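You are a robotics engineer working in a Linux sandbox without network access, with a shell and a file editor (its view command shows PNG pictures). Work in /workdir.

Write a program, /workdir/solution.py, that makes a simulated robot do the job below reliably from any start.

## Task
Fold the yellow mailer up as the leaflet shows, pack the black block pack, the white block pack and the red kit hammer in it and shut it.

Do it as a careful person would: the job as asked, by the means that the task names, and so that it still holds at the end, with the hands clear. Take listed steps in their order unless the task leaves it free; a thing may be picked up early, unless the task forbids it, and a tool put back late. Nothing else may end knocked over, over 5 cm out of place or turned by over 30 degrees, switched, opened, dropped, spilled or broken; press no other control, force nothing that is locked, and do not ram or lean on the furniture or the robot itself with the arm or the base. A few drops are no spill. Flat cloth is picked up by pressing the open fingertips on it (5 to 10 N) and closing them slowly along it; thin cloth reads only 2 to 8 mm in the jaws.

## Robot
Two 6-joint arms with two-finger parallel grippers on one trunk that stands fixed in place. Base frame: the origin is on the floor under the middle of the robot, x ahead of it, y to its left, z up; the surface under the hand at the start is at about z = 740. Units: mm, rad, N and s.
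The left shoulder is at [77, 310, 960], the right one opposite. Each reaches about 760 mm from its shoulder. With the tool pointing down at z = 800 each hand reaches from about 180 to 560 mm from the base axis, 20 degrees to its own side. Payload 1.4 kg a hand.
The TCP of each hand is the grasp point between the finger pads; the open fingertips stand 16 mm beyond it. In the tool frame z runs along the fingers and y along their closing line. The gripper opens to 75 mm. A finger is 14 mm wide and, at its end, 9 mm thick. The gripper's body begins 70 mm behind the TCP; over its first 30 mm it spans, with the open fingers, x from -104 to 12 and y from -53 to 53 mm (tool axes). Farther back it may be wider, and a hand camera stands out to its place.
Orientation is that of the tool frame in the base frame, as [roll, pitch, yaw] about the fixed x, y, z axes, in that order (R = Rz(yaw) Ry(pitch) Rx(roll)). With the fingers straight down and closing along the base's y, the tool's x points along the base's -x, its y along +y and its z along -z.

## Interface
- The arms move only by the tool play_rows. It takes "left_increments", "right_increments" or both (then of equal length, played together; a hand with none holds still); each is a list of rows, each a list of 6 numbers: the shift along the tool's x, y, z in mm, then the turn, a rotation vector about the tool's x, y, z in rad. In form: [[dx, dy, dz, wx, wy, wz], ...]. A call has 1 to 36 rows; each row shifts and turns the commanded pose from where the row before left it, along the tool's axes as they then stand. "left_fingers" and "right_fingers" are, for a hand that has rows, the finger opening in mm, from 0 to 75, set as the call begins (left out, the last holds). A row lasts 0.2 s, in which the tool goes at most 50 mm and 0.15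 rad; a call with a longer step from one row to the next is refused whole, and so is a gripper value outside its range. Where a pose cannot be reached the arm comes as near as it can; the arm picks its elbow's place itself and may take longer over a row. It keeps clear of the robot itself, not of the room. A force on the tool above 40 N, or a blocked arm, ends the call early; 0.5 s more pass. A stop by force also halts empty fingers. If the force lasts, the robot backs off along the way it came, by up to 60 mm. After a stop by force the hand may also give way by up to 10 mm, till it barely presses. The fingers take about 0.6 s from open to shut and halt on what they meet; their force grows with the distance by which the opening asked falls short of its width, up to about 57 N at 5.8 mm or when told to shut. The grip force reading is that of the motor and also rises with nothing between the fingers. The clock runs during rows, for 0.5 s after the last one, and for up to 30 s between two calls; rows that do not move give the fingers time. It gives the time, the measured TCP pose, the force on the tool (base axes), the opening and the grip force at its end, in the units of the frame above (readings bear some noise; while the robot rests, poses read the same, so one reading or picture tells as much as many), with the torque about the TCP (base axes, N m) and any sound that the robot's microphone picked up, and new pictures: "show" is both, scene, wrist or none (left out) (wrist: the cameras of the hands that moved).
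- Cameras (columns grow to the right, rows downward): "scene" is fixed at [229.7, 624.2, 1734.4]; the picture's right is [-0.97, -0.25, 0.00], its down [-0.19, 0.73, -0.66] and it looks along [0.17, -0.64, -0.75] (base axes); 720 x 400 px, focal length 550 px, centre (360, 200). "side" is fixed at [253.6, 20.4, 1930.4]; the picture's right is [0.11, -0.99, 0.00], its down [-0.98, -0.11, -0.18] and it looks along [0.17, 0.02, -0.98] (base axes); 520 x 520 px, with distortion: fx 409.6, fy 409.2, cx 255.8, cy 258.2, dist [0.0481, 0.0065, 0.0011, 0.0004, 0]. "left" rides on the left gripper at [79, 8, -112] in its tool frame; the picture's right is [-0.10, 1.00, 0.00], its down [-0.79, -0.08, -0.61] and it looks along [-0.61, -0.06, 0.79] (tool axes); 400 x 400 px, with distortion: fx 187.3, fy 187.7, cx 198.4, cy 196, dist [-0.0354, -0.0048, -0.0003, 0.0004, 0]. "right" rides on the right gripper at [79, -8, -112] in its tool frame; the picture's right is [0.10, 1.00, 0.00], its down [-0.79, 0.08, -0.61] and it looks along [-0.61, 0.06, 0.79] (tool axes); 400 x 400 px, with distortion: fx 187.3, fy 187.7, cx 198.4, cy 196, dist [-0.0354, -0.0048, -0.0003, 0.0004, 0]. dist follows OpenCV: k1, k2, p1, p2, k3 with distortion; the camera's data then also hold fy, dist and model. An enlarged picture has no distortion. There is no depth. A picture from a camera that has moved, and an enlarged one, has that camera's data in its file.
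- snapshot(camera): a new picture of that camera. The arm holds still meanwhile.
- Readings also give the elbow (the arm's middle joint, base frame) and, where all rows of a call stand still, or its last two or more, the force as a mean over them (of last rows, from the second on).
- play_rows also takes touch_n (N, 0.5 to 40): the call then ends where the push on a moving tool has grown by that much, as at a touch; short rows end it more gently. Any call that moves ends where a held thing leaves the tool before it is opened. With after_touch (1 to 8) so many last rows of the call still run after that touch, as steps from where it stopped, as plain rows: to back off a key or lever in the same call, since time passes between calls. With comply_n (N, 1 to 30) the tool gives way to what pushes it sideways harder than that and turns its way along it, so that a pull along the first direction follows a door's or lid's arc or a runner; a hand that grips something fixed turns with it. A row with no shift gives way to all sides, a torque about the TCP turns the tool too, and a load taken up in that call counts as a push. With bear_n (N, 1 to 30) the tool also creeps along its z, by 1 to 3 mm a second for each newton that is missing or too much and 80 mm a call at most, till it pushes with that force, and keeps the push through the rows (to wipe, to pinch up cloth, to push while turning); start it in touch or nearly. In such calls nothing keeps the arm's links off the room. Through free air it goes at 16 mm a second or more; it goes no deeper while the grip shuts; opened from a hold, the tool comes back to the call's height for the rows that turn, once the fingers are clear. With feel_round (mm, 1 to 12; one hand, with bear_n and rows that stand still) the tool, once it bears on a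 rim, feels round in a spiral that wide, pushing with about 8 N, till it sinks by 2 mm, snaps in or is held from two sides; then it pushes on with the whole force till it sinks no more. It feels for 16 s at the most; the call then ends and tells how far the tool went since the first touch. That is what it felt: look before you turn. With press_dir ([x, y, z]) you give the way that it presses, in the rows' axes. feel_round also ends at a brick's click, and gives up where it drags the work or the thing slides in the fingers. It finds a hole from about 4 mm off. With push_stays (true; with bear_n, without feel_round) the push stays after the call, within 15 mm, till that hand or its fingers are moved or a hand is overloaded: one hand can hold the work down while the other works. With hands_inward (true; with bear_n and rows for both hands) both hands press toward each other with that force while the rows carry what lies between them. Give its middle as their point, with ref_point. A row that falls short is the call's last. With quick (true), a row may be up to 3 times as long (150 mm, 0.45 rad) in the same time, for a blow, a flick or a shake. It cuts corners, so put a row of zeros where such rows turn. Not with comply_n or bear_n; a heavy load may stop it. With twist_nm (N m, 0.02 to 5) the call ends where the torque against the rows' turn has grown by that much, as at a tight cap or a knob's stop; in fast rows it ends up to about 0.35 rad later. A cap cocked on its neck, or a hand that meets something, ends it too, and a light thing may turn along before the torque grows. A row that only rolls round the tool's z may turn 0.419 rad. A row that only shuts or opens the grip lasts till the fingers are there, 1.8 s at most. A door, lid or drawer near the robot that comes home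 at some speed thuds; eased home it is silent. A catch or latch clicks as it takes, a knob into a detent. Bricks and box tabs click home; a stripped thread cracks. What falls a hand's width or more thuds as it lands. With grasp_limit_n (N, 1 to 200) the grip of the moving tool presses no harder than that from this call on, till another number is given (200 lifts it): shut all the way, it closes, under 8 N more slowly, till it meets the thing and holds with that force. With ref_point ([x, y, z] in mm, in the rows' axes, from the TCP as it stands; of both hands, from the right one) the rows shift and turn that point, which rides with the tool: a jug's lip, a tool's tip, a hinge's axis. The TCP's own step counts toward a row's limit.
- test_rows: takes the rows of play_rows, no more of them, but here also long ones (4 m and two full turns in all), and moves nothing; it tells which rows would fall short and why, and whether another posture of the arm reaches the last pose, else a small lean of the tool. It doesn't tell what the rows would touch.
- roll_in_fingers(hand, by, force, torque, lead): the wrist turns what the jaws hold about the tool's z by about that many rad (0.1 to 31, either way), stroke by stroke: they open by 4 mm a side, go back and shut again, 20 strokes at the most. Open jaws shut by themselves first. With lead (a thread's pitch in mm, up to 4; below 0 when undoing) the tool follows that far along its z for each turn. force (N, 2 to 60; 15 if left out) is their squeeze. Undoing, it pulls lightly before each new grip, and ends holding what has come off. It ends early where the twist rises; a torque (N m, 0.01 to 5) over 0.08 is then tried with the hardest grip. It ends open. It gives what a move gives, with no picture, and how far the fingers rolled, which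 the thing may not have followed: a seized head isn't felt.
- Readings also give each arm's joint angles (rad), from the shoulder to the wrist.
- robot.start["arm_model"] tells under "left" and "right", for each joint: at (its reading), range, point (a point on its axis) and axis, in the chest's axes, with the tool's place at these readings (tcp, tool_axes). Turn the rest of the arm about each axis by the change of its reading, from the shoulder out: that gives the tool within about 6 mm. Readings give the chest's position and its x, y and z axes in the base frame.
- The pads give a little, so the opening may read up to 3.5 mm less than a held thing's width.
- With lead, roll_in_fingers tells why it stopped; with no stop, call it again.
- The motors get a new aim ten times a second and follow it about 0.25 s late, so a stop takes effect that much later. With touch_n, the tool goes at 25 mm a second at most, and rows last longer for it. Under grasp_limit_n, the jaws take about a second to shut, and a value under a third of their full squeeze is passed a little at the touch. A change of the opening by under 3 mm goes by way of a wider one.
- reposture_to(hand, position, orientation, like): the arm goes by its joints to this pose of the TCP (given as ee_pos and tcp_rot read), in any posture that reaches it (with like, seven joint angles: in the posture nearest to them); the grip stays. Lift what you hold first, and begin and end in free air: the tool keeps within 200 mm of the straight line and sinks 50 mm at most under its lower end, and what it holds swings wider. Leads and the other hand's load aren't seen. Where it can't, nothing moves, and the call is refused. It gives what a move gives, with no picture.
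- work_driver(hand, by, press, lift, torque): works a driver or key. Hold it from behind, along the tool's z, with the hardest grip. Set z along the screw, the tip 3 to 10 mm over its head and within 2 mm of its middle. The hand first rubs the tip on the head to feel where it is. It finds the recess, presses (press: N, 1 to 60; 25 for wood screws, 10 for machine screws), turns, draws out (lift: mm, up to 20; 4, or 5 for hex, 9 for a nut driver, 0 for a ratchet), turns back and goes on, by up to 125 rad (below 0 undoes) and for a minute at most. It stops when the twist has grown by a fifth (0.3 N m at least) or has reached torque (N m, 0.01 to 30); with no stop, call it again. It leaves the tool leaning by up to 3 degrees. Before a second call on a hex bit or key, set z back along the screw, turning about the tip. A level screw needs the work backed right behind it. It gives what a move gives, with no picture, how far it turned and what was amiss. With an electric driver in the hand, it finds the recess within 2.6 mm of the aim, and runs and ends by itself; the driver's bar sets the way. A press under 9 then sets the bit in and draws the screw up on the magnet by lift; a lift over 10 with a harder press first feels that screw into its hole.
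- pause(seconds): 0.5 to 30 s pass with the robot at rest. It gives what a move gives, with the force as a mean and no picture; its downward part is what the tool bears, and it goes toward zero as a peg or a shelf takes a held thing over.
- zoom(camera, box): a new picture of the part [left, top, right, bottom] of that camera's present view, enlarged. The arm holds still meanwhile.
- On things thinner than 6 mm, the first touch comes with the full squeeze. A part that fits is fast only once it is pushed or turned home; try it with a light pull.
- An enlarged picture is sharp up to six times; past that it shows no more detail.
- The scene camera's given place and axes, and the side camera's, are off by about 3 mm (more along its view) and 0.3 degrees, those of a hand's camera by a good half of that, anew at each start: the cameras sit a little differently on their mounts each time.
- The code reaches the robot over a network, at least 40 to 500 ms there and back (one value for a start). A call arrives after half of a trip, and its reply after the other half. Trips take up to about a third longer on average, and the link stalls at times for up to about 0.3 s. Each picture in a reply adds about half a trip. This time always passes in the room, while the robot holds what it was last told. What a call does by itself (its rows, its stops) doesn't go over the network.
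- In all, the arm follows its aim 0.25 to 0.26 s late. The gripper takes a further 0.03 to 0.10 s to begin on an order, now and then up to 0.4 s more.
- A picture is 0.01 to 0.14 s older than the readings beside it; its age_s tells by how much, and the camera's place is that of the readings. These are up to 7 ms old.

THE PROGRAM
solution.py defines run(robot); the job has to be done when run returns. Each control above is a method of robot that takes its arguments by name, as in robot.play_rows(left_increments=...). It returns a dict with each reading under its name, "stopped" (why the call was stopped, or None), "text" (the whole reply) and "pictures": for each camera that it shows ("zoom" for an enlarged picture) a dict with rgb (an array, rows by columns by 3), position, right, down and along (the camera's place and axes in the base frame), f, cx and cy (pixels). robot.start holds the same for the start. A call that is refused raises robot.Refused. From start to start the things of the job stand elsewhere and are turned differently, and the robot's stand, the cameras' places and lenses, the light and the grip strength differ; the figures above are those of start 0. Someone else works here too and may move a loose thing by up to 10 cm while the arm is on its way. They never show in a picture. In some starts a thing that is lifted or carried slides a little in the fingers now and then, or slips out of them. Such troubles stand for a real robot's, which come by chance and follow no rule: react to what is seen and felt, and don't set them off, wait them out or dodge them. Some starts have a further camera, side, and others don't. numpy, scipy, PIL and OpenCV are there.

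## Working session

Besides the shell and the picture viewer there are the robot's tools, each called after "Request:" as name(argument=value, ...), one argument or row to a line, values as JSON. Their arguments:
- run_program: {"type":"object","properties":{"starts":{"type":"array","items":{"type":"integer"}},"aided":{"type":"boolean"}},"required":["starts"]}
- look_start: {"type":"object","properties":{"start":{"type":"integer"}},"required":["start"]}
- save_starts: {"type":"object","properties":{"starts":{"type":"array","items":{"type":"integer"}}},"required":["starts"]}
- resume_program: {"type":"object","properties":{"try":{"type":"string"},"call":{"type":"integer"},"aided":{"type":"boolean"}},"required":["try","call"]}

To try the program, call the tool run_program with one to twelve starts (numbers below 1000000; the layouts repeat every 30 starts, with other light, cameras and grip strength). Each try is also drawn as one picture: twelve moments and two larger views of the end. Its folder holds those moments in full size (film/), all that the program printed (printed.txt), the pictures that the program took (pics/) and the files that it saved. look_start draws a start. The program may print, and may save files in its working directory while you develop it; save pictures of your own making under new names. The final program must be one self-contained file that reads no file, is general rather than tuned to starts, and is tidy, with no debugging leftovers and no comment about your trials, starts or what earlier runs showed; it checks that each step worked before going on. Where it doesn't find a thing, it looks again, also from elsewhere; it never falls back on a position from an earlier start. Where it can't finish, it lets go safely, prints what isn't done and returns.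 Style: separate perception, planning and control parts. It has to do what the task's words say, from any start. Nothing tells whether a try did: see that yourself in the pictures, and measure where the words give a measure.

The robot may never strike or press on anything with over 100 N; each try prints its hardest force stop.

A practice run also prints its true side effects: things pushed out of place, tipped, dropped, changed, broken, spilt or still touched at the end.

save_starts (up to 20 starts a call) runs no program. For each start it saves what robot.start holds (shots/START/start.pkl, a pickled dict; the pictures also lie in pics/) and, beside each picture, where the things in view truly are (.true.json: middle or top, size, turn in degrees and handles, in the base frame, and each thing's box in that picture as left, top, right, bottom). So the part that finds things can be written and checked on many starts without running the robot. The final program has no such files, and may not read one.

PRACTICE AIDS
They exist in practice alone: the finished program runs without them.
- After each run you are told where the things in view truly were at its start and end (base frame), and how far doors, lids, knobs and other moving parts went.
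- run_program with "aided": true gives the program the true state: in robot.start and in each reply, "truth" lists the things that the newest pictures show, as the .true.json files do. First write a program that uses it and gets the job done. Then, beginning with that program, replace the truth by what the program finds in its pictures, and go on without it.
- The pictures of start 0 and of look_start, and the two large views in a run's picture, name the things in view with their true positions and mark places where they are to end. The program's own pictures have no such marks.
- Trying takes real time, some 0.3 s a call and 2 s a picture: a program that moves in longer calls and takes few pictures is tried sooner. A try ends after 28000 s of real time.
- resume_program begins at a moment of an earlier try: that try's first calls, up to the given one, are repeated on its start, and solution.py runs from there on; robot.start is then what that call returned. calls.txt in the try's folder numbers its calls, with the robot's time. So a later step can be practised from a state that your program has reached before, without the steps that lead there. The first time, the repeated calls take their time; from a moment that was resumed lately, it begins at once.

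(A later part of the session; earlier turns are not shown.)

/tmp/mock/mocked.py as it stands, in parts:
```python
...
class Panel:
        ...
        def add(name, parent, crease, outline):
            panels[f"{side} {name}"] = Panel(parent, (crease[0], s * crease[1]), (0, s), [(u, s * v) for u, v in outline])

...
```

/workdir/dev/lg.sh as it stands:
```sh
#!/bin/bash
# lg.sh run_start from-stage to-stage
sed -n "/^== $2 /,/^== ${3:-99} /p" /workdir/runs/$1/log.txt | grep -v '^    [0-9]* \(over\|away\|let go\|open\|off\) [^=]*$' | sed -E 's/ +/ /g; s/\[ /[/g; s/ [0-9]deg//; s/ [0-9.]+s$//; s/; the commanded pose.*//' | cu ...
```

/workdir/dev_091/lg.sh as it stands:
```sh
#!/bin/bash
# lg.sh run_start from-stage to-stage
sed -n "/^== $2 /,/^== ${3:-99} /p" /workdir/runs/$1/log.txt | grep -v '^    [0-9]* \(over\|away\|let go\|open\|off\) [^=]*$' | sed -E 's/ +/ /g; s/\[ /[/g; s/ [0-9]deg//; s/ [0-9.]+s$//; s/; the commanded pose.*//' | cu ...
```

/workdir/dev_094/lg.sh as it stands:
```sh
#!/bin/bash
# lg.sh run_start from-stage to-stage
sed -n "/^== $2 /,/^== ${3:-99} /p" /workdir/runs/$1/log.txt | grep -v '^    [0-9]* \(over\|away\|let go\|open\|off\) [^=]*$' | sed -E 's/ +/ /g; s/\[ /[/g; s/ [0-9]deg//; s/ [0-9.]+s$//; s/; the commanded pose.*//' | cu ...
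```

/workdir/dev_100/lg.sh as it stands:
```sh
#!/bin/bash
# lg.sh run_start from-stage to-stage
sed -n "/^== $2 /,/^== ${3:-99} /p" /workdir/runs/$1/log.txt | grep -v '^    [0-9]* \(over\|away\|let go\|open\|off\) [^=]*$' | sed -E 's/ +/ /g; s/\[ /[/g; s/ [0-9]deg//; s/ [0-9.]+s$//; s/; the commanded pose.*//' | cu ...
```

Request:
run_program(
  starts=[130,133,125,138],
  aided=true,
)

```text
start 130: the program ran to its end; ended at 1407 s after 531 calls; force stops 0; side effects: none; picture: runs/101_start130/film.png
truly, at the start (base frame, mm): yellow mailer middle [441.0, -199.0, 741.0], turned -96.0 degrees; black block pack middle [379.0, 136.0, 756.0], turned -94.0 degrees; yellow mailer inside top [445.0, -199.0, 743.0], turned -96.0 degrees; white block pack middle [463.0, 138.0, 756.0], turned -90.0 degrees; red kit hammer middle [591.0, 141.0, 756.0], turned 1.0 degrees; yellow mailer front wall middle [340.0, -189.0, 741.0], turned to 0.0 degrees (shut 90.0, open 0.0); yellow mailer right front ear middle [327.0, -323.0, 741.0], turned to -0.0 degrees (shut 90.0, open 0.0); yellow mailer left front ear middle [354.0, -55.0, 741.0], turned to -0.0 degrees (shut 90.0, open 0.0); black two-by-four brick middle [324.0, 412.0, 746.0], turned -90.0 degrees; black two-by-six brick middle [324.0, 488.0, 746.0], turned 92.0 degrees; yellow mailer right outer wall middle [427.0, -342.0, 741.0], turned to 0.0 degrees (shut 90.0, open 0.0); black two-by-four brick middle [374.0, 414.0, 746.0], turned 88.0 degrees; black two-by-six brick middle [374.0, 491.0, 746.0], turned -91.0 degrees; yellow mailer left outer wall middle [455.0, -56.0, 741.0], turned to 0.0 degrees (shut 90.0, open 0.0); yellow mailer back wall middle [542.0, -209.0, 741.0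], turned to -0.0 degrees (shut 90.0, open 0.0); yellow mailer right wall top middle [423.0, -381.0, 741.0], turned to 0.0 degrees (shut 90.0, open 0.0)
truly, at the end (base frame, mm): yellow mailer middle [407.0, -98.0, 741.0], turned -91.0 degrees; black block pack middle [408.0, -135.0, 751.0], turned -2.0 degrees; yellow mailer inside top [411.0, -98.0, 743.0], turned -91.0 degrees; white block pack middle [414.0, -58.0, 751.0], turned -2.0 degrees; red kit hammer middle [412.0, -93.0, 768.0], turned -91.0 degrees; black two-by-four brick middle [324.0, 412.0, 746.0], turned -90.0 degrees; black two-by-four brick middle [374.0, 414.0, 746.0], turned 88.0 degrees; black two-by-four brick middle [420.0, 379.0, 746.0], turned -88.0 degrees; black two-by-four brick middle [426.0, 445.0, 746.0], turned 86.0 degrees; black two-by-six brick middle [324.0, 488.0, 746.0], turned 92.0 degrees; black two-by-six brick middle [374.0, 491.0, 746.0], turned -91.0 degrees; folded yellow t-shirt middle [420.0, -705.0, 771.0], turned -89.0 degrees; folded yellow t-shirt middle [430.0, -701.0, 750.0], turned -91.0 degrees; yellow mailer right wall top middle [405.0, -203.0, 813.0], turned to 80.6 degrees (shut 90.0, open 0.0); order board middle [503.0, 139.0, 744.0], turned -89.0 degrees; yellow mailer right front ear middle [368.0, -203.0, 776.0], turned to 89.6 degrees (shut 90.0, open 0.0)
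truly, parts that move: yellow mailer front wall turns from 90 (shut) to 0 (open) degrees: 0 at the start, 0 to 148.3 on the way, 89.2 at the end; yellow mailer right front ear turns from 90 (shut) to 0 (open) degrees: -0 at the start, -27.9 to 139.5 on the way, 89.6 at the end; yellow mailer left front ear turns from 90 (shut) to 0 (open) degrees: -0 at the start, -27.9 to 155.2 on the way, 89.6 at the end; yellow mailer right outer wall turns from 90 (shut) to 0 (open) degrees: 0 at the start, -1.6 to 90.3 on the way, 89.7 at the end; yellow mailer left outer wall turns from 90 (shut) to 0 (open) degrees: 0 at the start, 0 to 90.4 on the way, 89.7 at the end; yellow mailer back wall turns from 90 (shut) to 0 (open) degrees: -0 at the start, -0.2 to 151.6 on the way, 91.1 at the end; yellow mailer right wall top turns from 90 (shut) to 0 (open) degrees: 0 at the start, -0.1 to 99.3 on the way, 80.6 at the end; yellow mailer right inner wall turns from 90 (shut) to 0 (open) degrees: 0 at the start, 0 to 110.5 on the way, 98.7 at the end

start 133: the program ran to its end; ended at 1314 s after 474 calls; force stops 0; side effects: none; picture: runs/101_start133/film.png
truly, at the start (base frame, mm): yellow mailer middle [380.0, -107.0, 741.0], turned -60.0 degrees; black block pack middle [530.0, 251.0, 756.0], turned 84.0 degrees; yellow mailer inside top [384.0, -105.0, 743.0], turned -60.0 degrees; white block pack middle [445.0, 253.0, 756.0], turned 87.0 degrees; red kit hammer middle [317.0, 256.0, 756.0], turned 179.0 degrees; yellow mailer left front ear middle [226.0, -39.0, 741.0], turned to -0.0 degrees (shut 90.0, open 0.0); yellow mailer left outer wall middle [309.0, 18.0, 741.0], turned to 0.0 degrees (shut 90.0, open 0.0); yellow mailer left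 wall top middle [290.0, 52.0, 741.0], turned to 0.0 degrees (shut 90.0, open 0.0); yellow mailer front wall middle [292.0, -157.0, 741.0], turned to 0.0 degrees (shut 90.0, open 0.0); yellow mailer left inner wall middle [271.0, 85.0, 741.0], turned to 0.0 degrees (shut 90.0, open 0.0); order board middle [405.0, 254.0, 744.0], turned 89.0 degrees; yellow mailer left back ear middle [402.0, 60.0, 741.0], turned to 0.0 degrees (shut 90.0, open 0.0); yellow mailer back wall middle [469.0, -57.0, 741.0], turned to -0.0 degrees (shut 90.0, open 0.0); black two-by-four brick middle [370.0, 429.0, 746.0], turned -88.0 degrees; yellow mailer right front ear middle [359.0, -274.0, 741.0], turned to -0.0 degrees (shut 90.0, open 0.0); yellow mailer right outer wall middle [451.0, -232.0, 741.0], turned to 0.0 degrees (shut 90.0, open 0.0)
truly, at the end (base frame, mm): yellow mailer middle [393.0, -97.0, 741.0], turned -91.0 degrees; black block pack middle [394.0, -135.0, 751.0], turned 179.0 degrees; yellow mailer inside top [397.0, -97.0, 743.0], turned -91.0 degrees; white block pack middle [396.0, -59.0, 751.0], turned 180.0 degrees; red kit hammer middle [397.0, -98.0, 768.0], turned 90.0 degrees; black two-by-four brick middle [370.0, 429.0, 746.0], turned -88.0 degrees; black two-by-four brick middle [324.0, 464.0, 746.0], turned 88.0 degrees; folded yellow t-shirt middle [370.0, -655.0, 771.0], turned -89.0 degrees; black two-by-four brick middle [273.0, 462.0, 746.0], turned -90.0 degrees; order board middle [404.0, 254.0, 744.0], turned 89.0 degrees; black two-by-four brick middle [375.0, 495.0, 746.0], turned 86.0 degrees; folded yellow t-shirt middle [380.0, -650.0, 750.0], turned -91.0 degrees; black two-by-six brick middle [324.0, 541.0, 746.0], turned -91.0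 degrees; black two-by-six brick middle [274.0, 538.0, 746.0], turned 92.0 degrees; yellow two-by-two brick middle [373.0, 553.0, 746.0], turned 95.0 degrees; yellow mailer right wall top middle [392.0, -202.0, 813.0], turned to 82.7 degrees (shut 90.0, open 0.0)
truly, parts that move: yellow mailer left front ear turns from 90 (shut) to 0 (open) degrees: -0 at the start, -30 to 156.7 on the way, 89.6 at the end; yellow mailer left outer wall turns from 90 (shut) to 0 (open) degrees: 0 at the start, 0 to 90.4 on the way, 89.7 at the end; yellow mailer left wall top turns from 90 (shut) to 0 (open) degrees: 0 at the start, 0 to 99.4 on the way, 82.2 at the end; yellow mailer front wall turns from 90 (shut) to 0 (open) degrees: 0 at the start, 0 to 148.8 on the way, 89.2 at the end; yellow mailer left inner wall turns from 90 (shut) to 0 (open) degrees: 0 at the start, 0 to 110.8 on the way, 97.2 at the end; yellow mailer left back ear turns from 90 (shut) to 0 (open) degrees: 0 at the start, -43.2 to 144.7 on the way, 89.6 at the end; yellow mailer back wall turns from 90 (shut) to 0 (open) degrees: -0 at the start, -0.2 to 151.7 on the way, 91.1 at the end; yellow mailer right front ear turns from 90 (shut) to 0 (open) degrees: -0 at the start, -30 to 141.4 on the way, 89.6 at the end

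start 125: the program ran to its end; ended at 550 s after 214 calls; force stops 0; side effects: none; picture: runs/101_start125/film.png
truly, at the start (base frame, mm): yellow mailer middle [451.0, -257.0, 741.0], turned -115.0 degrees; black block pack middle [628.0, 91.0, 756.0], turned 88.0 degrees; yellow mailer inside top [455.0, -258.0, 743.0], turned -115.0 degrees; white block pack middle [543.0, 87.0, 756.0], turned 91.0 degrees; red kit hammer middle [415.0, 81.0, 756.0], turned -177.0 degrees; yellow mailer front wall middle [359.0, -214.0, 741.0], turned to 0.0 degrees (shut 90.0, open 0.0); black two-by-six brick middle [374.0, 391.0, 746.0], turned -91.0 degrees; white base plate middle [380.0, 529.0, 742.0], turned -88.0 degrees; black two-by-six brick middle [324.0, 388.0, 746.0], turned 92.0 degrees; yellow two-by-two brick middle [423.0, 403.0, 746.0], turned 95.0 degrees; yellow mailer left front ear middle [416.0, -92.0, 741.0], turned to -0.0 degrees (shut 90.0, open 0.0); black two-by-four brick middle [426.0, 345.0, 746.0], turned 86.0 degrees; black two-by-four brick middle [374.0, 314.0, 746.0], turned 88.0 degrees; yellow mailer left outer wall middle [511.0, -126.0, 741.0], turned to 0.0 degrees (shut 90.0, open 0.0); black two-by-four brick middle [324.0, 312.0, 746.0], turned -90.0 degrees; yellow mailer right front ear middle [303.0, -337.0, 741.0], turned to -0.0 degrees (shut 90.0, open 0.0)
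truly, at the end (base frame, mm): yellow mailer middle [410.0, -219.0, 742.0], turned -55.0 degrees; black block pack middle [627.0, 94.0, 756.0], turned 85.0 degrees; yellow mailer inside top [413.0, -217.0, 743.0], turned -55.0 degrees; white block pack middle [542.0, 94.0, 756.0], turned 88.0 degrees; red kit hammer middle [414.0, 94.0, 756.0], turned 180.0 degrees; black two-by-six brick middle [324.0, 388.0, 746.0], turned 92.0 degrees; black two-by-four brick middle [324.0, 312.0, 746.0], turned -90.0 degrees; black two-by-six brick middle [374.0, 391.0, 746.0], turned -91.0 degrees; black two-by-four brick middle [374.0, 314.0, 746.0], turned 88.0 degrees; black two-by-four brick middle [426.0, 345.0, 746.0], turned 86.0 degrees; yellow mailer right front ear middle [413.0, -381.0, 767.0], turned to 0.3 degrees (shut 90.0, open 0.0); yellow two-by-two brick middle [423.0, 403.0, 746.0], turned 95.0 degrees; black two-by-four brick middle [420.0, 279.0, 746.0], turned -88.0 degrees; white base plate middle [380.0, 529.0, 742.0], turned -88.0 degrees; yellow mailer front wall middle [335.0, -271.0, 767.0], turned to 47.3 degrees (shut 90.0, open 0.0); yellow mailer right wall top middle [514.0, -370.0, 742.0], turned to -0.0 degrees (shut 90.0, open 0.0)
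truly, parts that move: yellow mailer front wall turns from 90 (shut) to 0 (open) degrees: 0 at the start, 0 to 64.5 on the way, 47.3 at the end; yellow mailer left front ear turns from 90 (shut) to 0 (open) degrees: -0 at the start, -0 to 0.3 on the way, 0.2 at the end; yellow mailer left outer wall turns from 90 (shut) to 0 (open) degrees: 0 at the start, 0 to 0.5 on the way, -0 at the end; yellow mailer right front ear turns from 90 (shut) to 0 (open) degrees: -0 at the start, -0 to 0.4 on the way, 0.3 at the end; yellow mailer right inner wall turns from 90 (shut) to 0 (open) degrees: 0 at the start, 0 to 0 on the way, -0 at the end; yellow mailer right wall top turns from 90 (shut) to 0 (open) degrees: 0 at the start, 0 to 0 on the way, -0 at the end; yellow mailer right outer wall turns from 90 (shut) to 0 (open) degrees: 0 at the start, 0 to 0.9 on the way, 0.4 at the end; yellow mailer right back ear turns from 90 (shut) to 0 (open) degrees: 0 at the start, 0 to 0.1 on the way, 0.1 at the end

start 138: the program ran to its end; ended at 387 s after 174 calls; force stops 0; side effects: none; picture: runs/101_start138/film.png
truly, at the start (base frame, mm): yellow mailer middle [353.0, -218.0, 741.0], turned -126.0 degrees; black block pack middle [300.0, 228.0, 756.0], turned -104.0 degrees; yellow mailer inside top [357.0, -221.0, 743.0], turned -126.0 degrees; white block pack middle [384.0, 215.0, 756.0], turned -101.0 degrees; red kit hammer middle [510.0, 194.0, 756.0], turned -9.0 degrees; yellow mailer front wall middle [271.0, -159.0, 741.0], turned to 0.0 degrees (shut 90.0, open 0.0); yellow mailer left front ear middle [351.0, -50.0, 741.0], turned to -0.0 degrees (shut 90.0, open 0.0); yellow mailer left outer wall middle [438.0, -101.0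, 741.0], turned to 0.0 degrees (shut 90.0, open 0.0); yellow mailer right front ear middle [193.0, -269.0, 741.0], turned to -0.0 degrees (shut 90.0, open 0.0); order board middle [423.0, 208.0, 744.0], turned -99.0 degrees; yellow mailer left wall top middle [460.0, -70.0, 741.0], turned to 0.0 degrees (shut 90.0, open 0.0); yellow mailer back wall middle [436.0, -278.0, 741.0], turned to -0.0 degrees (shut 90.0, open 0.0); yellow mailer right outer wall middle [269.0, -335.0, 741.0], turned to 0.0 degrees (shut 90.0, open 0.0); yellow mailer left inner wall middle [483.0, -39.0, 741.0], turned to 0.0 degrees (shut 90.0, open 0.0); yellow mailer left back ear middle [514.0, -168.0, 741.0], turned to 0.0 degrees (shut 90.0, open 0.0); yellow mailer right wall top middle [246.0, -366.0, 741.0], turned to 0.0 degrees (shut 90.0, open 0.0)
truly, at the end (base frame, mm): yellow mailer middle [417.0, -220.0, 742.0], turned -56.0 degrees; black block pack middle [300.0, 228.0, 756.0], turned -104.0 degrees; yellow mailer inside top [420.0, -218.0, 743.0], turned -56.0 degrees; white block pack middle [384.0, 215.0, 756.0], turned -101.0 degrees; red kit hammer middle [510.0, 194.0, 756.0], turned -9.0 degrees; yellow mailer right front ear middle [419.0, -383.0, 767.0], turned to 0.0 degrees (shut 90.0, open 0.0); folded yellow t-shirt middle [370.0, -655.0, 771.0], turned -89.0 degrees; black two-by-four brick middle [274.0, 462.0, 746.0], turned -90.0 degrees; folded yellow t-shirt middle [380.0, -651.0, 750.0], turned -91.0 degrees; order board middle [423.0, 208.0, 744.0], turned -99.0 degrees; black two-by-six brick middle [324.0, 541.0, 746.0], turned -91.0 degrees; black two-by-six brick middle [274.0, 538.0, 746.0], turned 92.0 degrees; yellow mailer front wall middle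 [342.0, -271.0, 768.0], turned to 47.5 degrees (shut 90.0, open 0.0); yellow mailer right wall top middle [520.0, -372.0, 742.0], turned to 0.0 degrees (shut 90.0, open 0.0); yellow mailer right inner wall middle [541.0, -403.0, 743.0], turned to 0.0 degrees (shut 90.0, open 0.0); yellow mailer right outer wall middle [498.0, -340.0, 742.0], turned to 0.5 degrees (shut 90.0, open 0.0)
truly, parts that move: yellow mailer front wall turns from 90 (shut) to 0 (open) degrees: 0 at the start, 0 to 64.6 on the way, 47.5 at the end; yellow mailer left front ear turns from 90 (shut) to 0 (open) degrees: -0 at the start, -0 to 0.1 on the way, 0 at the end; yellow mailer left outer wall turns from 90 (shut) to 0 (open) degrees: 0 at the start, 0 to 0.1 on the way, 0 at the end; yellow mailer right front ear turns from 90 (shut) to 0 (open) degrees: -0 at the start, -0 to -0 on the way, 0 at the end; yellow mailer left wall top turns from 90 (shut) to 0 (open) degrees: 0 at the start, 0 to 0 on the way, -0 at the end; yellow mailer back wall turns from 90 (shut) to 0 (open) degrees: -0 at the start, -0.2 to 0.3 on the way, -0 at the end; yellow mailer right outer wall turns from 90 (shut) to 0 (open) degrees: 0 at the start, 0 to 0.7 on the way, 0.5 at the end; yellow mailer left inner wall turns from 90 (shut) to 0 (open) degrees: 0 at the start, 0 to 0 on the way, -0 at the end
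```

```bash
cd /workdir/dev; ls -l --time-style=full-iso /workdir/runs/101_start130/s[0-9]*.pkl | awk '{print $7,$9}' | sort | sed -n '1p;$p'; for s in 130 133; do echo "--- $s"; grep -c TROUBLE /workdir/runs/101_start$s/log.txt; ./lg.sh 101_start$s 12 99 130 | grep -v 'MOVED\|plan\|tip r\|carry\|level\|fold r\|enter r\|==' | sed -E 's/ w 0.[0-9]//' | head -40 | tr '\n' ';' | sed -E 's/; [0-9]+ /; /g'; echo; done
```

```text
03:52:40.597556102 /workdir/runs/101_start130/s0.pkl
04:40:42.880096223 /workdir/runs/101_start130/s530.pkl
--- 130
0
503 t1340 look l (398,-92,0.2) 0.83 d(2,0,-0.1) lt=84[81]; lower l [35 3 207] err [7 3 -5] L=9 T=76; lower l [5 3 197] err [8 3 0] B=91 L=17 lfe=90; lower l [-26 3 175] err [5 3 -1] L=32 T=80; lower l [-40 4 159] err [5 4 1] L=40; lower l [-40 4 159] err [5 4 1] T=81; outward l [-55 4 141] err [3 4 -3] L=46 T=84; press r [44 -3 102] err [-1 -3 -8] ; fold l [-50 5 140] err [5 5 0] T=90; fold l [-46 6 135] err [9 6 6] T=104; fold l [-39 5 132] err [13 5 12] T=123; fold l [-36 5 133] err [15 5 15] T=130; fold l [-36 5 133] err [15 5 15] ; enter l [-45 5 115] err [12 5 16] L=56 T=133; enter l [-52 6 95] err [9 6 16] L=67 T=135; enter l [-52 6 95] err [9 6 16] ; away l [-108 15 133] err [3 4 -5] L=77 T=101; stay r [33 -5 84] err [3 -5 -12] ; sink r [32 -5 76] err [8 -5 -8] F=89 L=91 T=89; off r [26 -2 139] err [1 -2 -5] L=88 T=92;530 t1399 look l (399,-91,0.1) 0.86 d(2,1,-0.1) B=92[91] L=88[88] T=95[92] lt=84[81] rt=84[81];
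--- 133
0
446 t1244 look l (395,-95,-0.2) 0.81 d(1,-2,0.9); over l [58 -1 235] err [3 -1 2] B=90 L=-2; lower l [30 0 208] err [5 0 -3] L=7 T=76; lower l [3 0 197] err [8 0 0] B=91 L=17 T=79 lfe=90; lower l [-27 1 173] err [4 1 -2] L=32 T=83; lower l [-41 0 160] err [5 0 2] L=39 T=84; lower l [-42 1 157] err [3 1 -1] L=41; outward l [-55 1 141] err [3 1 -3] L=47; press r [41 -2 105] err [-4 -2 -6] ; fold l [-51 3 139] err [5 3 -1] T=92; fold l [-47 3 134] err [8 3 5] T=106; fold l [-43 3 131] err [9 3 10] L=49 T=122; fold l [-42 3 128] err [9 3 10] L=50 T=126; fold l [-42 2 128] err [9 2 11] ; enter l [-50 3 110] err [7 3 11] L=60 T=130; enter l [-57 2 87] err [4 2 8] L=71 T=128; enter l [-57 2 87] err [4 2 8] ; away l [-109 10 134] err [1 -1 -4] L=78 T=100; stay r [30 -4 84] err [0 -4 -12] ; sink r [30 -5 76] err [5 -5 -8] F=89 L=91 T=89;473 t1306 look l (398,-92,-0.2) 0.76 d(2,2,0.9) L=89[91] T=87[89];
```

```bash
cd /workdir/dev; for s in 125 138; do echo "--- $s"; ./lg.sh 101_start$s 1 99 130 | grep -v 'MOVED\|plan\|place\|==\| l \[' | sed -E 's/^ *[0-9]+ //; s/ r \[[-0-9 ]*\] err//; s/t[0-9]+ look [lr] \([^)]*\) [0-9.]+/look/; s/ w 7[45]\.[0-9]//' | tr '\n' ';'; echo; done
```

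```text
--- 125
press [2 1 -1] w 0.0 ;drag [9 3 -1] w 0.0 M(-53,-25,2.0);look d(-2,-1,-0.3);touch [2 -1 1] w 67.9 ;slide [2 4 0] w 68.2 ;slide [2 5 1] w 67.9 ;slide [2 4 1] w 68.4 ;press [1 -1 -1] w 68.1 ;close [2 0 -1] w 60.9 ;span [2 3 -3] w 51.0 lbe=43;open [1 6 2] lbe=17 M(2,-3,0.3);look d(-1,-1,-0.5) lbe=17[17];press [2 2 -1] w 0.2 ;drag [11 4 0] w 0.2 M(-33,-13,1.5);look d(-1,-1,-0.3);touch [2 -1 2] w 67.6 ;slide [2 5 1] w 67.9 ;slide [1 6 0] w 68.0 ;slide [1 3 1] w 68.0 ;press [2 0 -1] w 67.9 ;close [1 1 -1] w 58.6 ;span [3 -1 -3] w 42.6 lbe=84;open [2 5 3] lbe=40;look d(-1,-2,-0.3) lbe=40;down [1 3 4] w 28.7 ;close [1 1 7] w 11.5 lbe=43;squeeze [3 -4 9] w 1.8 lbe=66 M(5,5,1.3);squeeze [3 5 4] w 1.6 lbe=68;swing [2 4 5] w 1.6 lbe=61;carry [4 0 4] w 1.6 lbe=59 M(-3,2,37.3);let go [3 -2 2] w 49.7 lbe=48 M(2,1,0.0);look d(-0,1,-0.4) lbe=48[48];look d(0,-0,-0.1) B=29[28] lbe=44[44];look d(0,-0,-0.4) B=35[34] lbe=38[37];look d(-0,-0,0.2) lbe=41[41];touch [2 0 0] ;slide [-4 0 0] ;slide [-3 0 0] ;slide [-3 0 0] ;press [-1 1 -1] ;close [-3 0 -1] w 70.8 ;span [-4 1 -2] w 61.5 F=40;open [-1 -3 2] F=15;look d(0,1,-0.5) F=14[15];touch [2 -1 1] ;slide [-4 1 0] ;slide [-4 1 0] ;slide [3 -1 1] ;press [-1 0 0] M(-5,-1,0.5);close [-3 -1 0] ;span [-4 1 -2] w 58.8 F=64;open [-3 -1 2] F=35;look d(1,0,-0.2) F=35[35];down [-2 0 -1] w 30.0 ;close [13 -6 9] w 9.5 F=45 M(6,-5,1.2);squeeze [11 -5 7] w 2.7 F=62 M(-1,-4,1.2);squeeze [-1 -3 0] w 2.1 F=64;swing [-2 -3 -1] w 2.1 F=60 M(-3,-1,1.2);let go [2 -2 0] w 49.5 F=47;look d(1,0,-0.5) F=47[47];
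--- 138
press [1 -1 -2] w 0.2 ;drag [7 6 -1] w 0.2 M(9,-28,2.0);look d(-1,-1,-0.2);touch [3 -1 0] w 67.6 ;slide [4 4 -1] w 67.4 ;slide [3 4 0] w 67.3 ;slide [3 2 -1] w 68.1 ;press [4 0 -2] w 67.9 ;close [4 3 -2] w 64.2 ;span [4 -3 -10] w 38.7 lbe=13;look d(-1,-0,-0.3) lbe=13[13];press [3 0 -2] w 0.1 ;drag [5 1 -2] w 0.1 M(6,-14,1.3);look d(-1,-1,-0.3);touch [1 -2 1] w 67.3 ;slide [1 3 0] w 67.4 ;slide [0 2 0] w 67.4 ;slide [1 2 0] w 67.4 ;press [1 0 -2] w 66.6 ;close [1 1 -2] w 62.4 ;span [2 -2 -2] w 43.0 lbe=78;open [0 0 2] lbe=37 M(-0,-4,-0.7);look d(0,1,0.1) lbe=37[37];down [3 0 3] w 29.6 ;close [3 -7 13] w 7.7 lbe=52;squeeze [3 -8 8] w 2.0 lbe=65 M(4,-2,1.9);squeeze [3 0 2] w 1.8 lbe=67;swing [2 -1 2] w 1.8 lbe=60;carry [4 0 2] w 1.8 M(41,85,65.9);let go [0 -5 0] w 49.2 lbe=48 M(-2,-1,0.8);look d(0,-0,-0.5) lbe=49[48];touch [0 0 0] ;slide [5 -3 1] M(3,1,0.5);slide [2 -3 0] ;slide [2 -3 0] ;press [0 -3 -1] M(-3,1,0.5);close [-2 -3 -2] w 73.3 ;span [-5 -2 -3] w 61.0 F=41;open [-5 -3 2] F=15 M(2,1,1.5);look d(1,1,-0.7) F=14[15];touch [-1 -1 1] ;slide [2 -1 1] ;slide [-1 -1 1] ;slide [-1 -1 1] ;press [0 0 -1] M(-5,-1,0.7);close [-3 0 -1] w 70.0 ;span [-2 0 -3] w 58.9 F=64;open [-2 -3 2] F=35;look d(2,1,-0.7) F=34[35];down [-2 -2 1] w 30.0 ;close [3 -4 4] w 13.0 F=38;squeeze [9 -7 7] w 2.7 F=63;squeeze [-2 -3 0] w 2.3 ;swing [-3 -3 0] w 2.2 M(-5,-1,0.7);let go [-3 -1 -1] w 50.1 F=48;look d(1,-0,0.2) F=47[48];
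```

```bash
cd /workdir/dev; cp -r /workdir/dev /workdir/dev_101 2>/dev/null; cat p[0-9]_*.py > /tmp/all.py; python3 - <<'E'
import ast,re
src=open('/tmp/all.py').read(); t=ast.parse(src)
names=set()
for n in ast.walk(t):
    if isinstance(n,(ast.FunctionDef,ast.ClassDef)): names.add(n.name)
for n in t.body:
    if isinstance(n,ast.Assign):
        for x in ast.walk(n.targets[0]):
            if isinstance(x,ast.Name): names.add(x.id)
    if isinstance(n,(ast.Import,ast.ImportFrom)):
        for a in n.names: names.add(a.asname or a.name)
for n in ast.walk(t):
    if isinstance(n,ast.Attribute) and isinstance(n.ctx,ast.Store): names.add(n.attr)
print('once:',[n for n in sorted(names) if len(re.findall(r'\b'+n+r'\b',src))<2])
for f in ast.walk(t):
    if isinstance(f,ast.FunctionDef):
        used={x.id for x in ast.walk(f) if isinstance(x,ast.Name) and isinstance(x.ctx,ast.Load)}
        st={x.id for x in ast.walk(f) if isinstance(x,ast.Name) and isinstance(x.ctx,ast.Store)}
        un=[a.arg for a in f.args.args if a.arg not in used and a.arg!='self']+[s for s in st if s not in used and s!='_']
        if un: print(f.name,un)
print('long:',[(i+1,len(l)) for i,l in enumerate(src.split('\n')) if len(l)>140])
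print([l for l in src.split('\n') if '#' in l and '-----' not in l])
print(re.findall(r'.*(?:print|open)\(.*',src))
E
sed -n '/^class Sight/,$p' p2_sight.py | grep -v '^\s*$'
```

```text
once: ['wrap']
looks_red ['cell']
pack ['margin']
fetch ['margin']
long: [(859, 144), (2281, 143), (2493, 143), (2547, 141)]
["# Mailer frame: origin on the table under the floor's middle, x toward the lid, y to the left."]
['                print("Trouble:", trouble)', '        print("Trouble:", trouble)', '        print(f"Stopped: {reason}. Not done: {\', \'.join(stages)}.")']
class Sight:
    """What is known of the mailer's place and creases and of the arms' errors: one estimate that pictures refine."""
    COUNT = 6 + len(CREASES)
    SLOTS = {"left": slice(COUNT, COUNT + 18), "right": slice(COUNT + 18, COUNT + 36)}
    WOBBLE = np.array([0.8, 0.8, 0.8, 0.17, 0.17, 0.17])
    def __init__(self):
        self.place, self.angles = table_place(400, -150, 0), dict.fromkeys(CREASES, 0.0)
        self.errors = {hand: ArmErrors(hand) for hand in HANDS}
        self.variance = np.diag(np.r_[np.ones(self.COUNT), ArmErrors.SPREAD, ArmErrors.SPREAD] ** 2)
        self.measured, self.locked, self.share, self.support = self.angles, set(), 0.0, {}
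    def doubt(self, shift, yaw, tilt, creases):
        """Start afresh on the mailer, with these spreads (mm, degrees) about what is expected of it now."""
        self.place = on_table(self.place)
        spreads = np.r_[shift, shift, 0.1 + tilt, tilt, tilt, yaw, [creases[name] for name in CREASES]]
        self.variance = block_diag(np.diag(spreads ** 2), self.variance[self.COUNT:, self.COUNT:])
    def draft(self):
        sight = copy(self)
        sight.errors = dict(self.errors)
        return sight
    def loosened(self, worked, tilt=0.25):
        """A copy with the doubt that is left after the hands have worked on these creases."""
        sight = self.draft()
        sight.doubt(7, 2.5, tilt, {name: 0.3 if name in self.locked else 10 if name in worked else 3 for name in CREASES})
        return sight
    def mailer_variance(self):
        return self.variance[:self.COUNT, :self.COUNT]
    def adopt(self, other):
        self.place, self.angles, self.variance, self.share = other.place, other.angles, other.variance, other.share
        self.measured = other.angles
        self.errors.update(other.errors)
    def anchor(self):
        """Take the mailer's present place as exact, so that later pictures cannot shift both arms and the room with it."""
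        shared = self.variance[:, [0, 1, 5]]
        self.variance = self.variance - 0.98 * shared @ np.linalg.solve(shared[[0, 1, 5]], shared.T)
    def find_blank(self, views, shift, turn_by):
        self.place = locate(views, self.place, self.angles, shift, turn_by)
        self.doubt(20, 5, 0.02, dict.fromkeys(CREASES, 0.3))
    def learn(self, view):
        """Take in a picture of the flat blank; where it does not fit, the blank may have been moved. Tells if it fits."""
        for moved in (False, True):
            sight = self.draft()
            if moved:
                sight.aim_camera(view)
                sight.find_blank([view], 120, 40)
            if sight.refine([view]) > 0.6:
                self.adopt(sight)
                return True
        return False
    def measure(self, views, worked):
        """Measure the mailer, also where it has tipped or the last move did not do what was expected. Tells if the pictures fit."""
        def surprise(angles):
            return sum((0.06 if name in worked else 0.3) * abs(angles[name] - self.angles[name]) for name in CREASES)
        def merit(sight):
            found, shown = np.sum(list(sight.support.values()), 0)
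            return found - 0.4 * shown + coverage(views, panel_poses(sight.place, sight.angles)) - surprise(sight.angles)
        best = max(self.fits(views, worked, self.place, self.angles, surprise), key=merit)
        if best.share < 0.68:
            best = max(best, *self.fits(views, worked, self.place, self.angles, surprise, tilt=4), key=merit)
        if best.share < 0.6:
            for angles in (self.angles, self.measured):
                best = max(best, *self.fits(views, worked, locate(views, self.place, angles, 60, 20), angles, surprise), key=merit)
        if best.share > 0.5:
            self.adopt(best)
            self.place = on_table(self.place)
        return best.share > 0.5
    def fits(self, views, worked, place, angles, surprise, tilt=0.25):
        """Copies fitted to the pictures from a guess on; between them, creases that do not fit are tried at all angles."""
        def promise(choice):
            poses = panel_poses(place, choice)
            return agreement(views, poses) - surprise(choice) if edge_points(poses)[:, 2].min() > TABLE - 5 else -np.inf
        doubtful = worked
        for _ in range(3):
            sight = self.draft()
            sight.place, sight.angles = place, angles
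            sight = sight.loosened(worked, tilt)
            sight.refine(views)
            yield sight
            place, guess, angles = sight.place, angles, sight.angles
            for name in CREASES:
                found, shown = sight.support[name]
                if name not in self.locked and not name.endswith("top") and (name in doubtful or found < 0.5 * shown - 1):
                    choice = max(({**angles, name: angle} for angle in range(-40, 131, 5)), key=promise)
                    if promise(choice) > promise(angles) + 3:
                        angles = choice
            if max(abs(angles[name] - guess[name]) for name in CREASES) < 8 and angles is sight.angles:
                return
            doubtful = ()
    def aim_camera(self, view, wobble=np.zeros(6)):
        if view.hand:
            view.camera = self.errors[view.hand].true_camera(view.joints, nudge(wobble) @ view.mount)
    def camera_twists(self, view):
        """What a unit of each of the arm's errors, and of the picture's own wobble, does to its camera."""
        values, step = self.errors[view.hand].values, 1e-3
        cameras = [ArmErrors(view.hand, values + step * change[:18]).true_camera(view.joints, nudge(step * change[18:]) @ view.mount)
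                   for change in np.eye(25, 24, -1)]
        return np.array([twist(cameras[0], camera) for camera in cameras[1:]]) / step
    def refine(self, views, rounds=(1, 0.7, 0.45, 0.3, 0.18, 0.1, 0.05, 0.02)):
        """Fit the card's edges to those in the hands' pictures, looking less far for them in each round."""
        count = len(self.variance)
        variance = block_diag(self.variance, np.diag(np.tile(self.WOBBLE, len(views)) ** 2))
        prior, change = np.linalg.inv(variance), np.zeros(len(variance))
        place, angles, errors = self.place, dict(self.angles), dict(self.errors)
        cameras = [self.camera_twists(view) for view in views]
        for scale in rounds:
            poses, parts = panel_poses(self.place, self.angles), []
            twists = hinge_twists(self.place, poses)
            for index, (view, camera) in enumerate(zip(views, cameras)):
                own = slice(count + 6 * index, count + 6 * index + 6)
                self.aim_camera(view, change[own])
                contours = Contours(poses, view.camera[:3, 3])
                contours.project(view)
                slopes = np.zeros((len(contours.panel), len(change)))
                slopes[:, :self.COUNT] = edge_slopes(contours, twists)
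                slopes[:, self.SLOTS[view.hand]], slopes[:, own] = np.split(-contours.levers @ camera.T, [18], 1)
                reach = np.clip(2.5 * scale * contours.gain * np.sqrt((slopes @ variance * slopes).sum(1)), 3, 32)
                offsets, plain = contours.find(view, reach)
                noise = np.hypot(0.5 / contours.gain, 0.7) * np.where(contours.free, 1, 1.5)
                found = plain > np.where(contours.free, 0.1, 0.06)
                parts.append([a[contours.shown] for a in (slopes, offsets, noise, reach / contours.gain, found, contours.panel)])
            slopes, offsets, noise, reach, found, panel = map(np.concatenate, zip(*parts))
            step = np.zeros(len(change))
            for width in (1, 0.6, 0.4, 0.25):
                weights = found / noise ** 2 / (1 + ((offsets - slopes @ step) / np.maximum(width * reach, noise)) ** 2) ** 2
                information = prior + slopes.T * weights @ slopes / 3
                step = np.linalg.solve(information, slopes.T * weights @ offsets / 3 - prior @ change)
            change += step
            self.place = place @ nudge(change[:6])
            self.angles = {name: angles[name] + more for name, more in zip(CREASES, change[6:])}
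            self.errors.update({hand: ArmErrors(hand, errors[hand].values + change[slot]) for hand, slot in self.SLOTS.items()})
        self.variance = np.linalg.inv(information)[:count, :count]
        fits = found & (abs(offsets - slopes @ step) < 2 * noise)
        self.support = {name: (fits[panel == index].sum(), (panel == index).sum()) for index, name in enumerate(NAMES)}
        self.share = fits.sum() / (len(fits) + 10)
        return self.share
```

```bash
cd /workdir/dev; grep -n -A3 "^def wrap" p*.py; grep -n -B1 -A4 "^def looks_" p3_things.py | grep -v '^\d*-\s*$' | cut -c1-140; awk 'length>140{print FILENAME":"FNR": "$0}' p[0-9]_*.py; sed -n '/^def locate/,/^class Sight/p' p2_sight.py | grep -v '^\s*$' | head -30; grep -n "wrap(" x_dev.py mock.py planx.py | head -3
```

```text
p0_geometry.py:125:def wrap(degrees):
p0_geometry.py-126-    return (degrees + 180) % 360 - 180
p0_geometry.py-127-
p0_geometry.py-128-
30-
31:def looks_red(rgb, cell):
32-    return (rgb[..., 0] > 1.9 * rgb[..., 1]) & (rgb[..., 2] > 0.55 * rgb[..., 1])
33-
34-
35:def looks_black(rgb, cell):
36-    """Dark and grey, with yellow print on it."""
37-    bright = np.percentile(rgb[..., 1][rgb[..., 1] > 2], 85) if rgb[..., 1].max() > 2 else 255
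38-    dark = (rgb.max(2) < 0.52 * bright) & (rgb[..., 2] > 0.36 * rgb[..., 0])
39-    yellow = rgb[..., 2] < 0.62 * np.minimum(rgb[..., 0], rgb[..., 1])
--
42-
43:def looks_white(rgb, cell):
44-    ground = closed(rgb, 12 / cell)
45-    return (ground[..., 2] > 0.74 * ground[..., 0]) & (ground[..., 2] > 80) & ~looks_red(rgb, cell)
46-
47-
p3_things.py:113:     """What else stands on the table: all that has not the table's colour. Cloth is high, wide things are higher, and the leaflet leans back."""
p8_job.py:162:             room = max(min(self.rooms_at(self.place, [("left", self.angles, lift_back_wall(self.angles, side))])[:-1]) for side in (8, 20, 32))
p8_job.py:374:             self.take_to(OTHER[side], (400, -90, 0), lambda: [(side, self.angles, wing_steps(self.angles, side, 64))], 91, SLANTS[OTHER[side]])
p8_job.py:428:     "front": ([(110, 20, 15, 74, 30, 0), (116, 46, 240, 74, 45, 180), (100, 30, 180, 90, 45, 180), (100, 5, 0, 74, 30, 0)], (16, 8, 20) * 2),
def locate(views, place, angles, shift, turn_by):
    """The place, within a shift (mm) and a turn (degrees) of this one, where the card covers most of what is yellow."""
    points = edge_points(panel_poses(np.eye(4), angles), 8)[::7]
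    maps = [cv2.GaussianBlur((2 * view.card - 1) * view.clear, (0, 0), 2) for view in views]
    for stride, twirl in ((20, 10), (7, 3.5), (3, 1.5)):
        marks = np.arange(-shift, shift + 1, stride)
        shifts = np.stack(np.meshgrid(marks, marks, [0]), -1).reshape(-1, 1, 3)
        found = []
        for yaw in np.arange(-turn_by, turn_by + 0.1, twirl):
            turned = place @ frame(rot_z(yaw))
            scores = sum(sample(image, view.pixels(apply(turned, points) + shifts)).mean(1) for view, image in zip(views, maps))
            found.append((scores.max(), frame(origin=shifts[scores.argmax(), 0]) @ turned))
        place, shift, turn_by = max(found, key=lambda entry: entry[0])[1], 1.05 * stride, 1.05 * twirl
    return place
def coverage(views, poses):
    """A score that grows with the yellow that the card covers in the pictures, and falls with all else that it covers."""
    outlines, score = np.split(edge_points(poses, 2), np.flatnonzero(np.diff(EDGE_PANEL)) + 1), 0.0
    for view in views:
        covered = np.zeros(view.card.shape, np.uint8)
        for outline in outlines:
            cv2.fillPoly(covered, [np.int32(4 * view.pixels(outline))], 1, shift=2)
        pixel = np.linalg.norm(view.camera[:3, 3] - poses[0, :3, 3]) / view.picture["f"]
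        score += pixel ** 2 / 60 * (view.vote * covered).sum()
    return score
def agreement(views, poses):
    """A quick guess at how well the pictures bear out these poses of the panels."""
    score = coverage(views, poses)
    for view in views:
        contours = Contours(poses, view.camera[:3, 3], slice(None, None, 2))
        contours.project(view)grep: warning: stray \ before d
```

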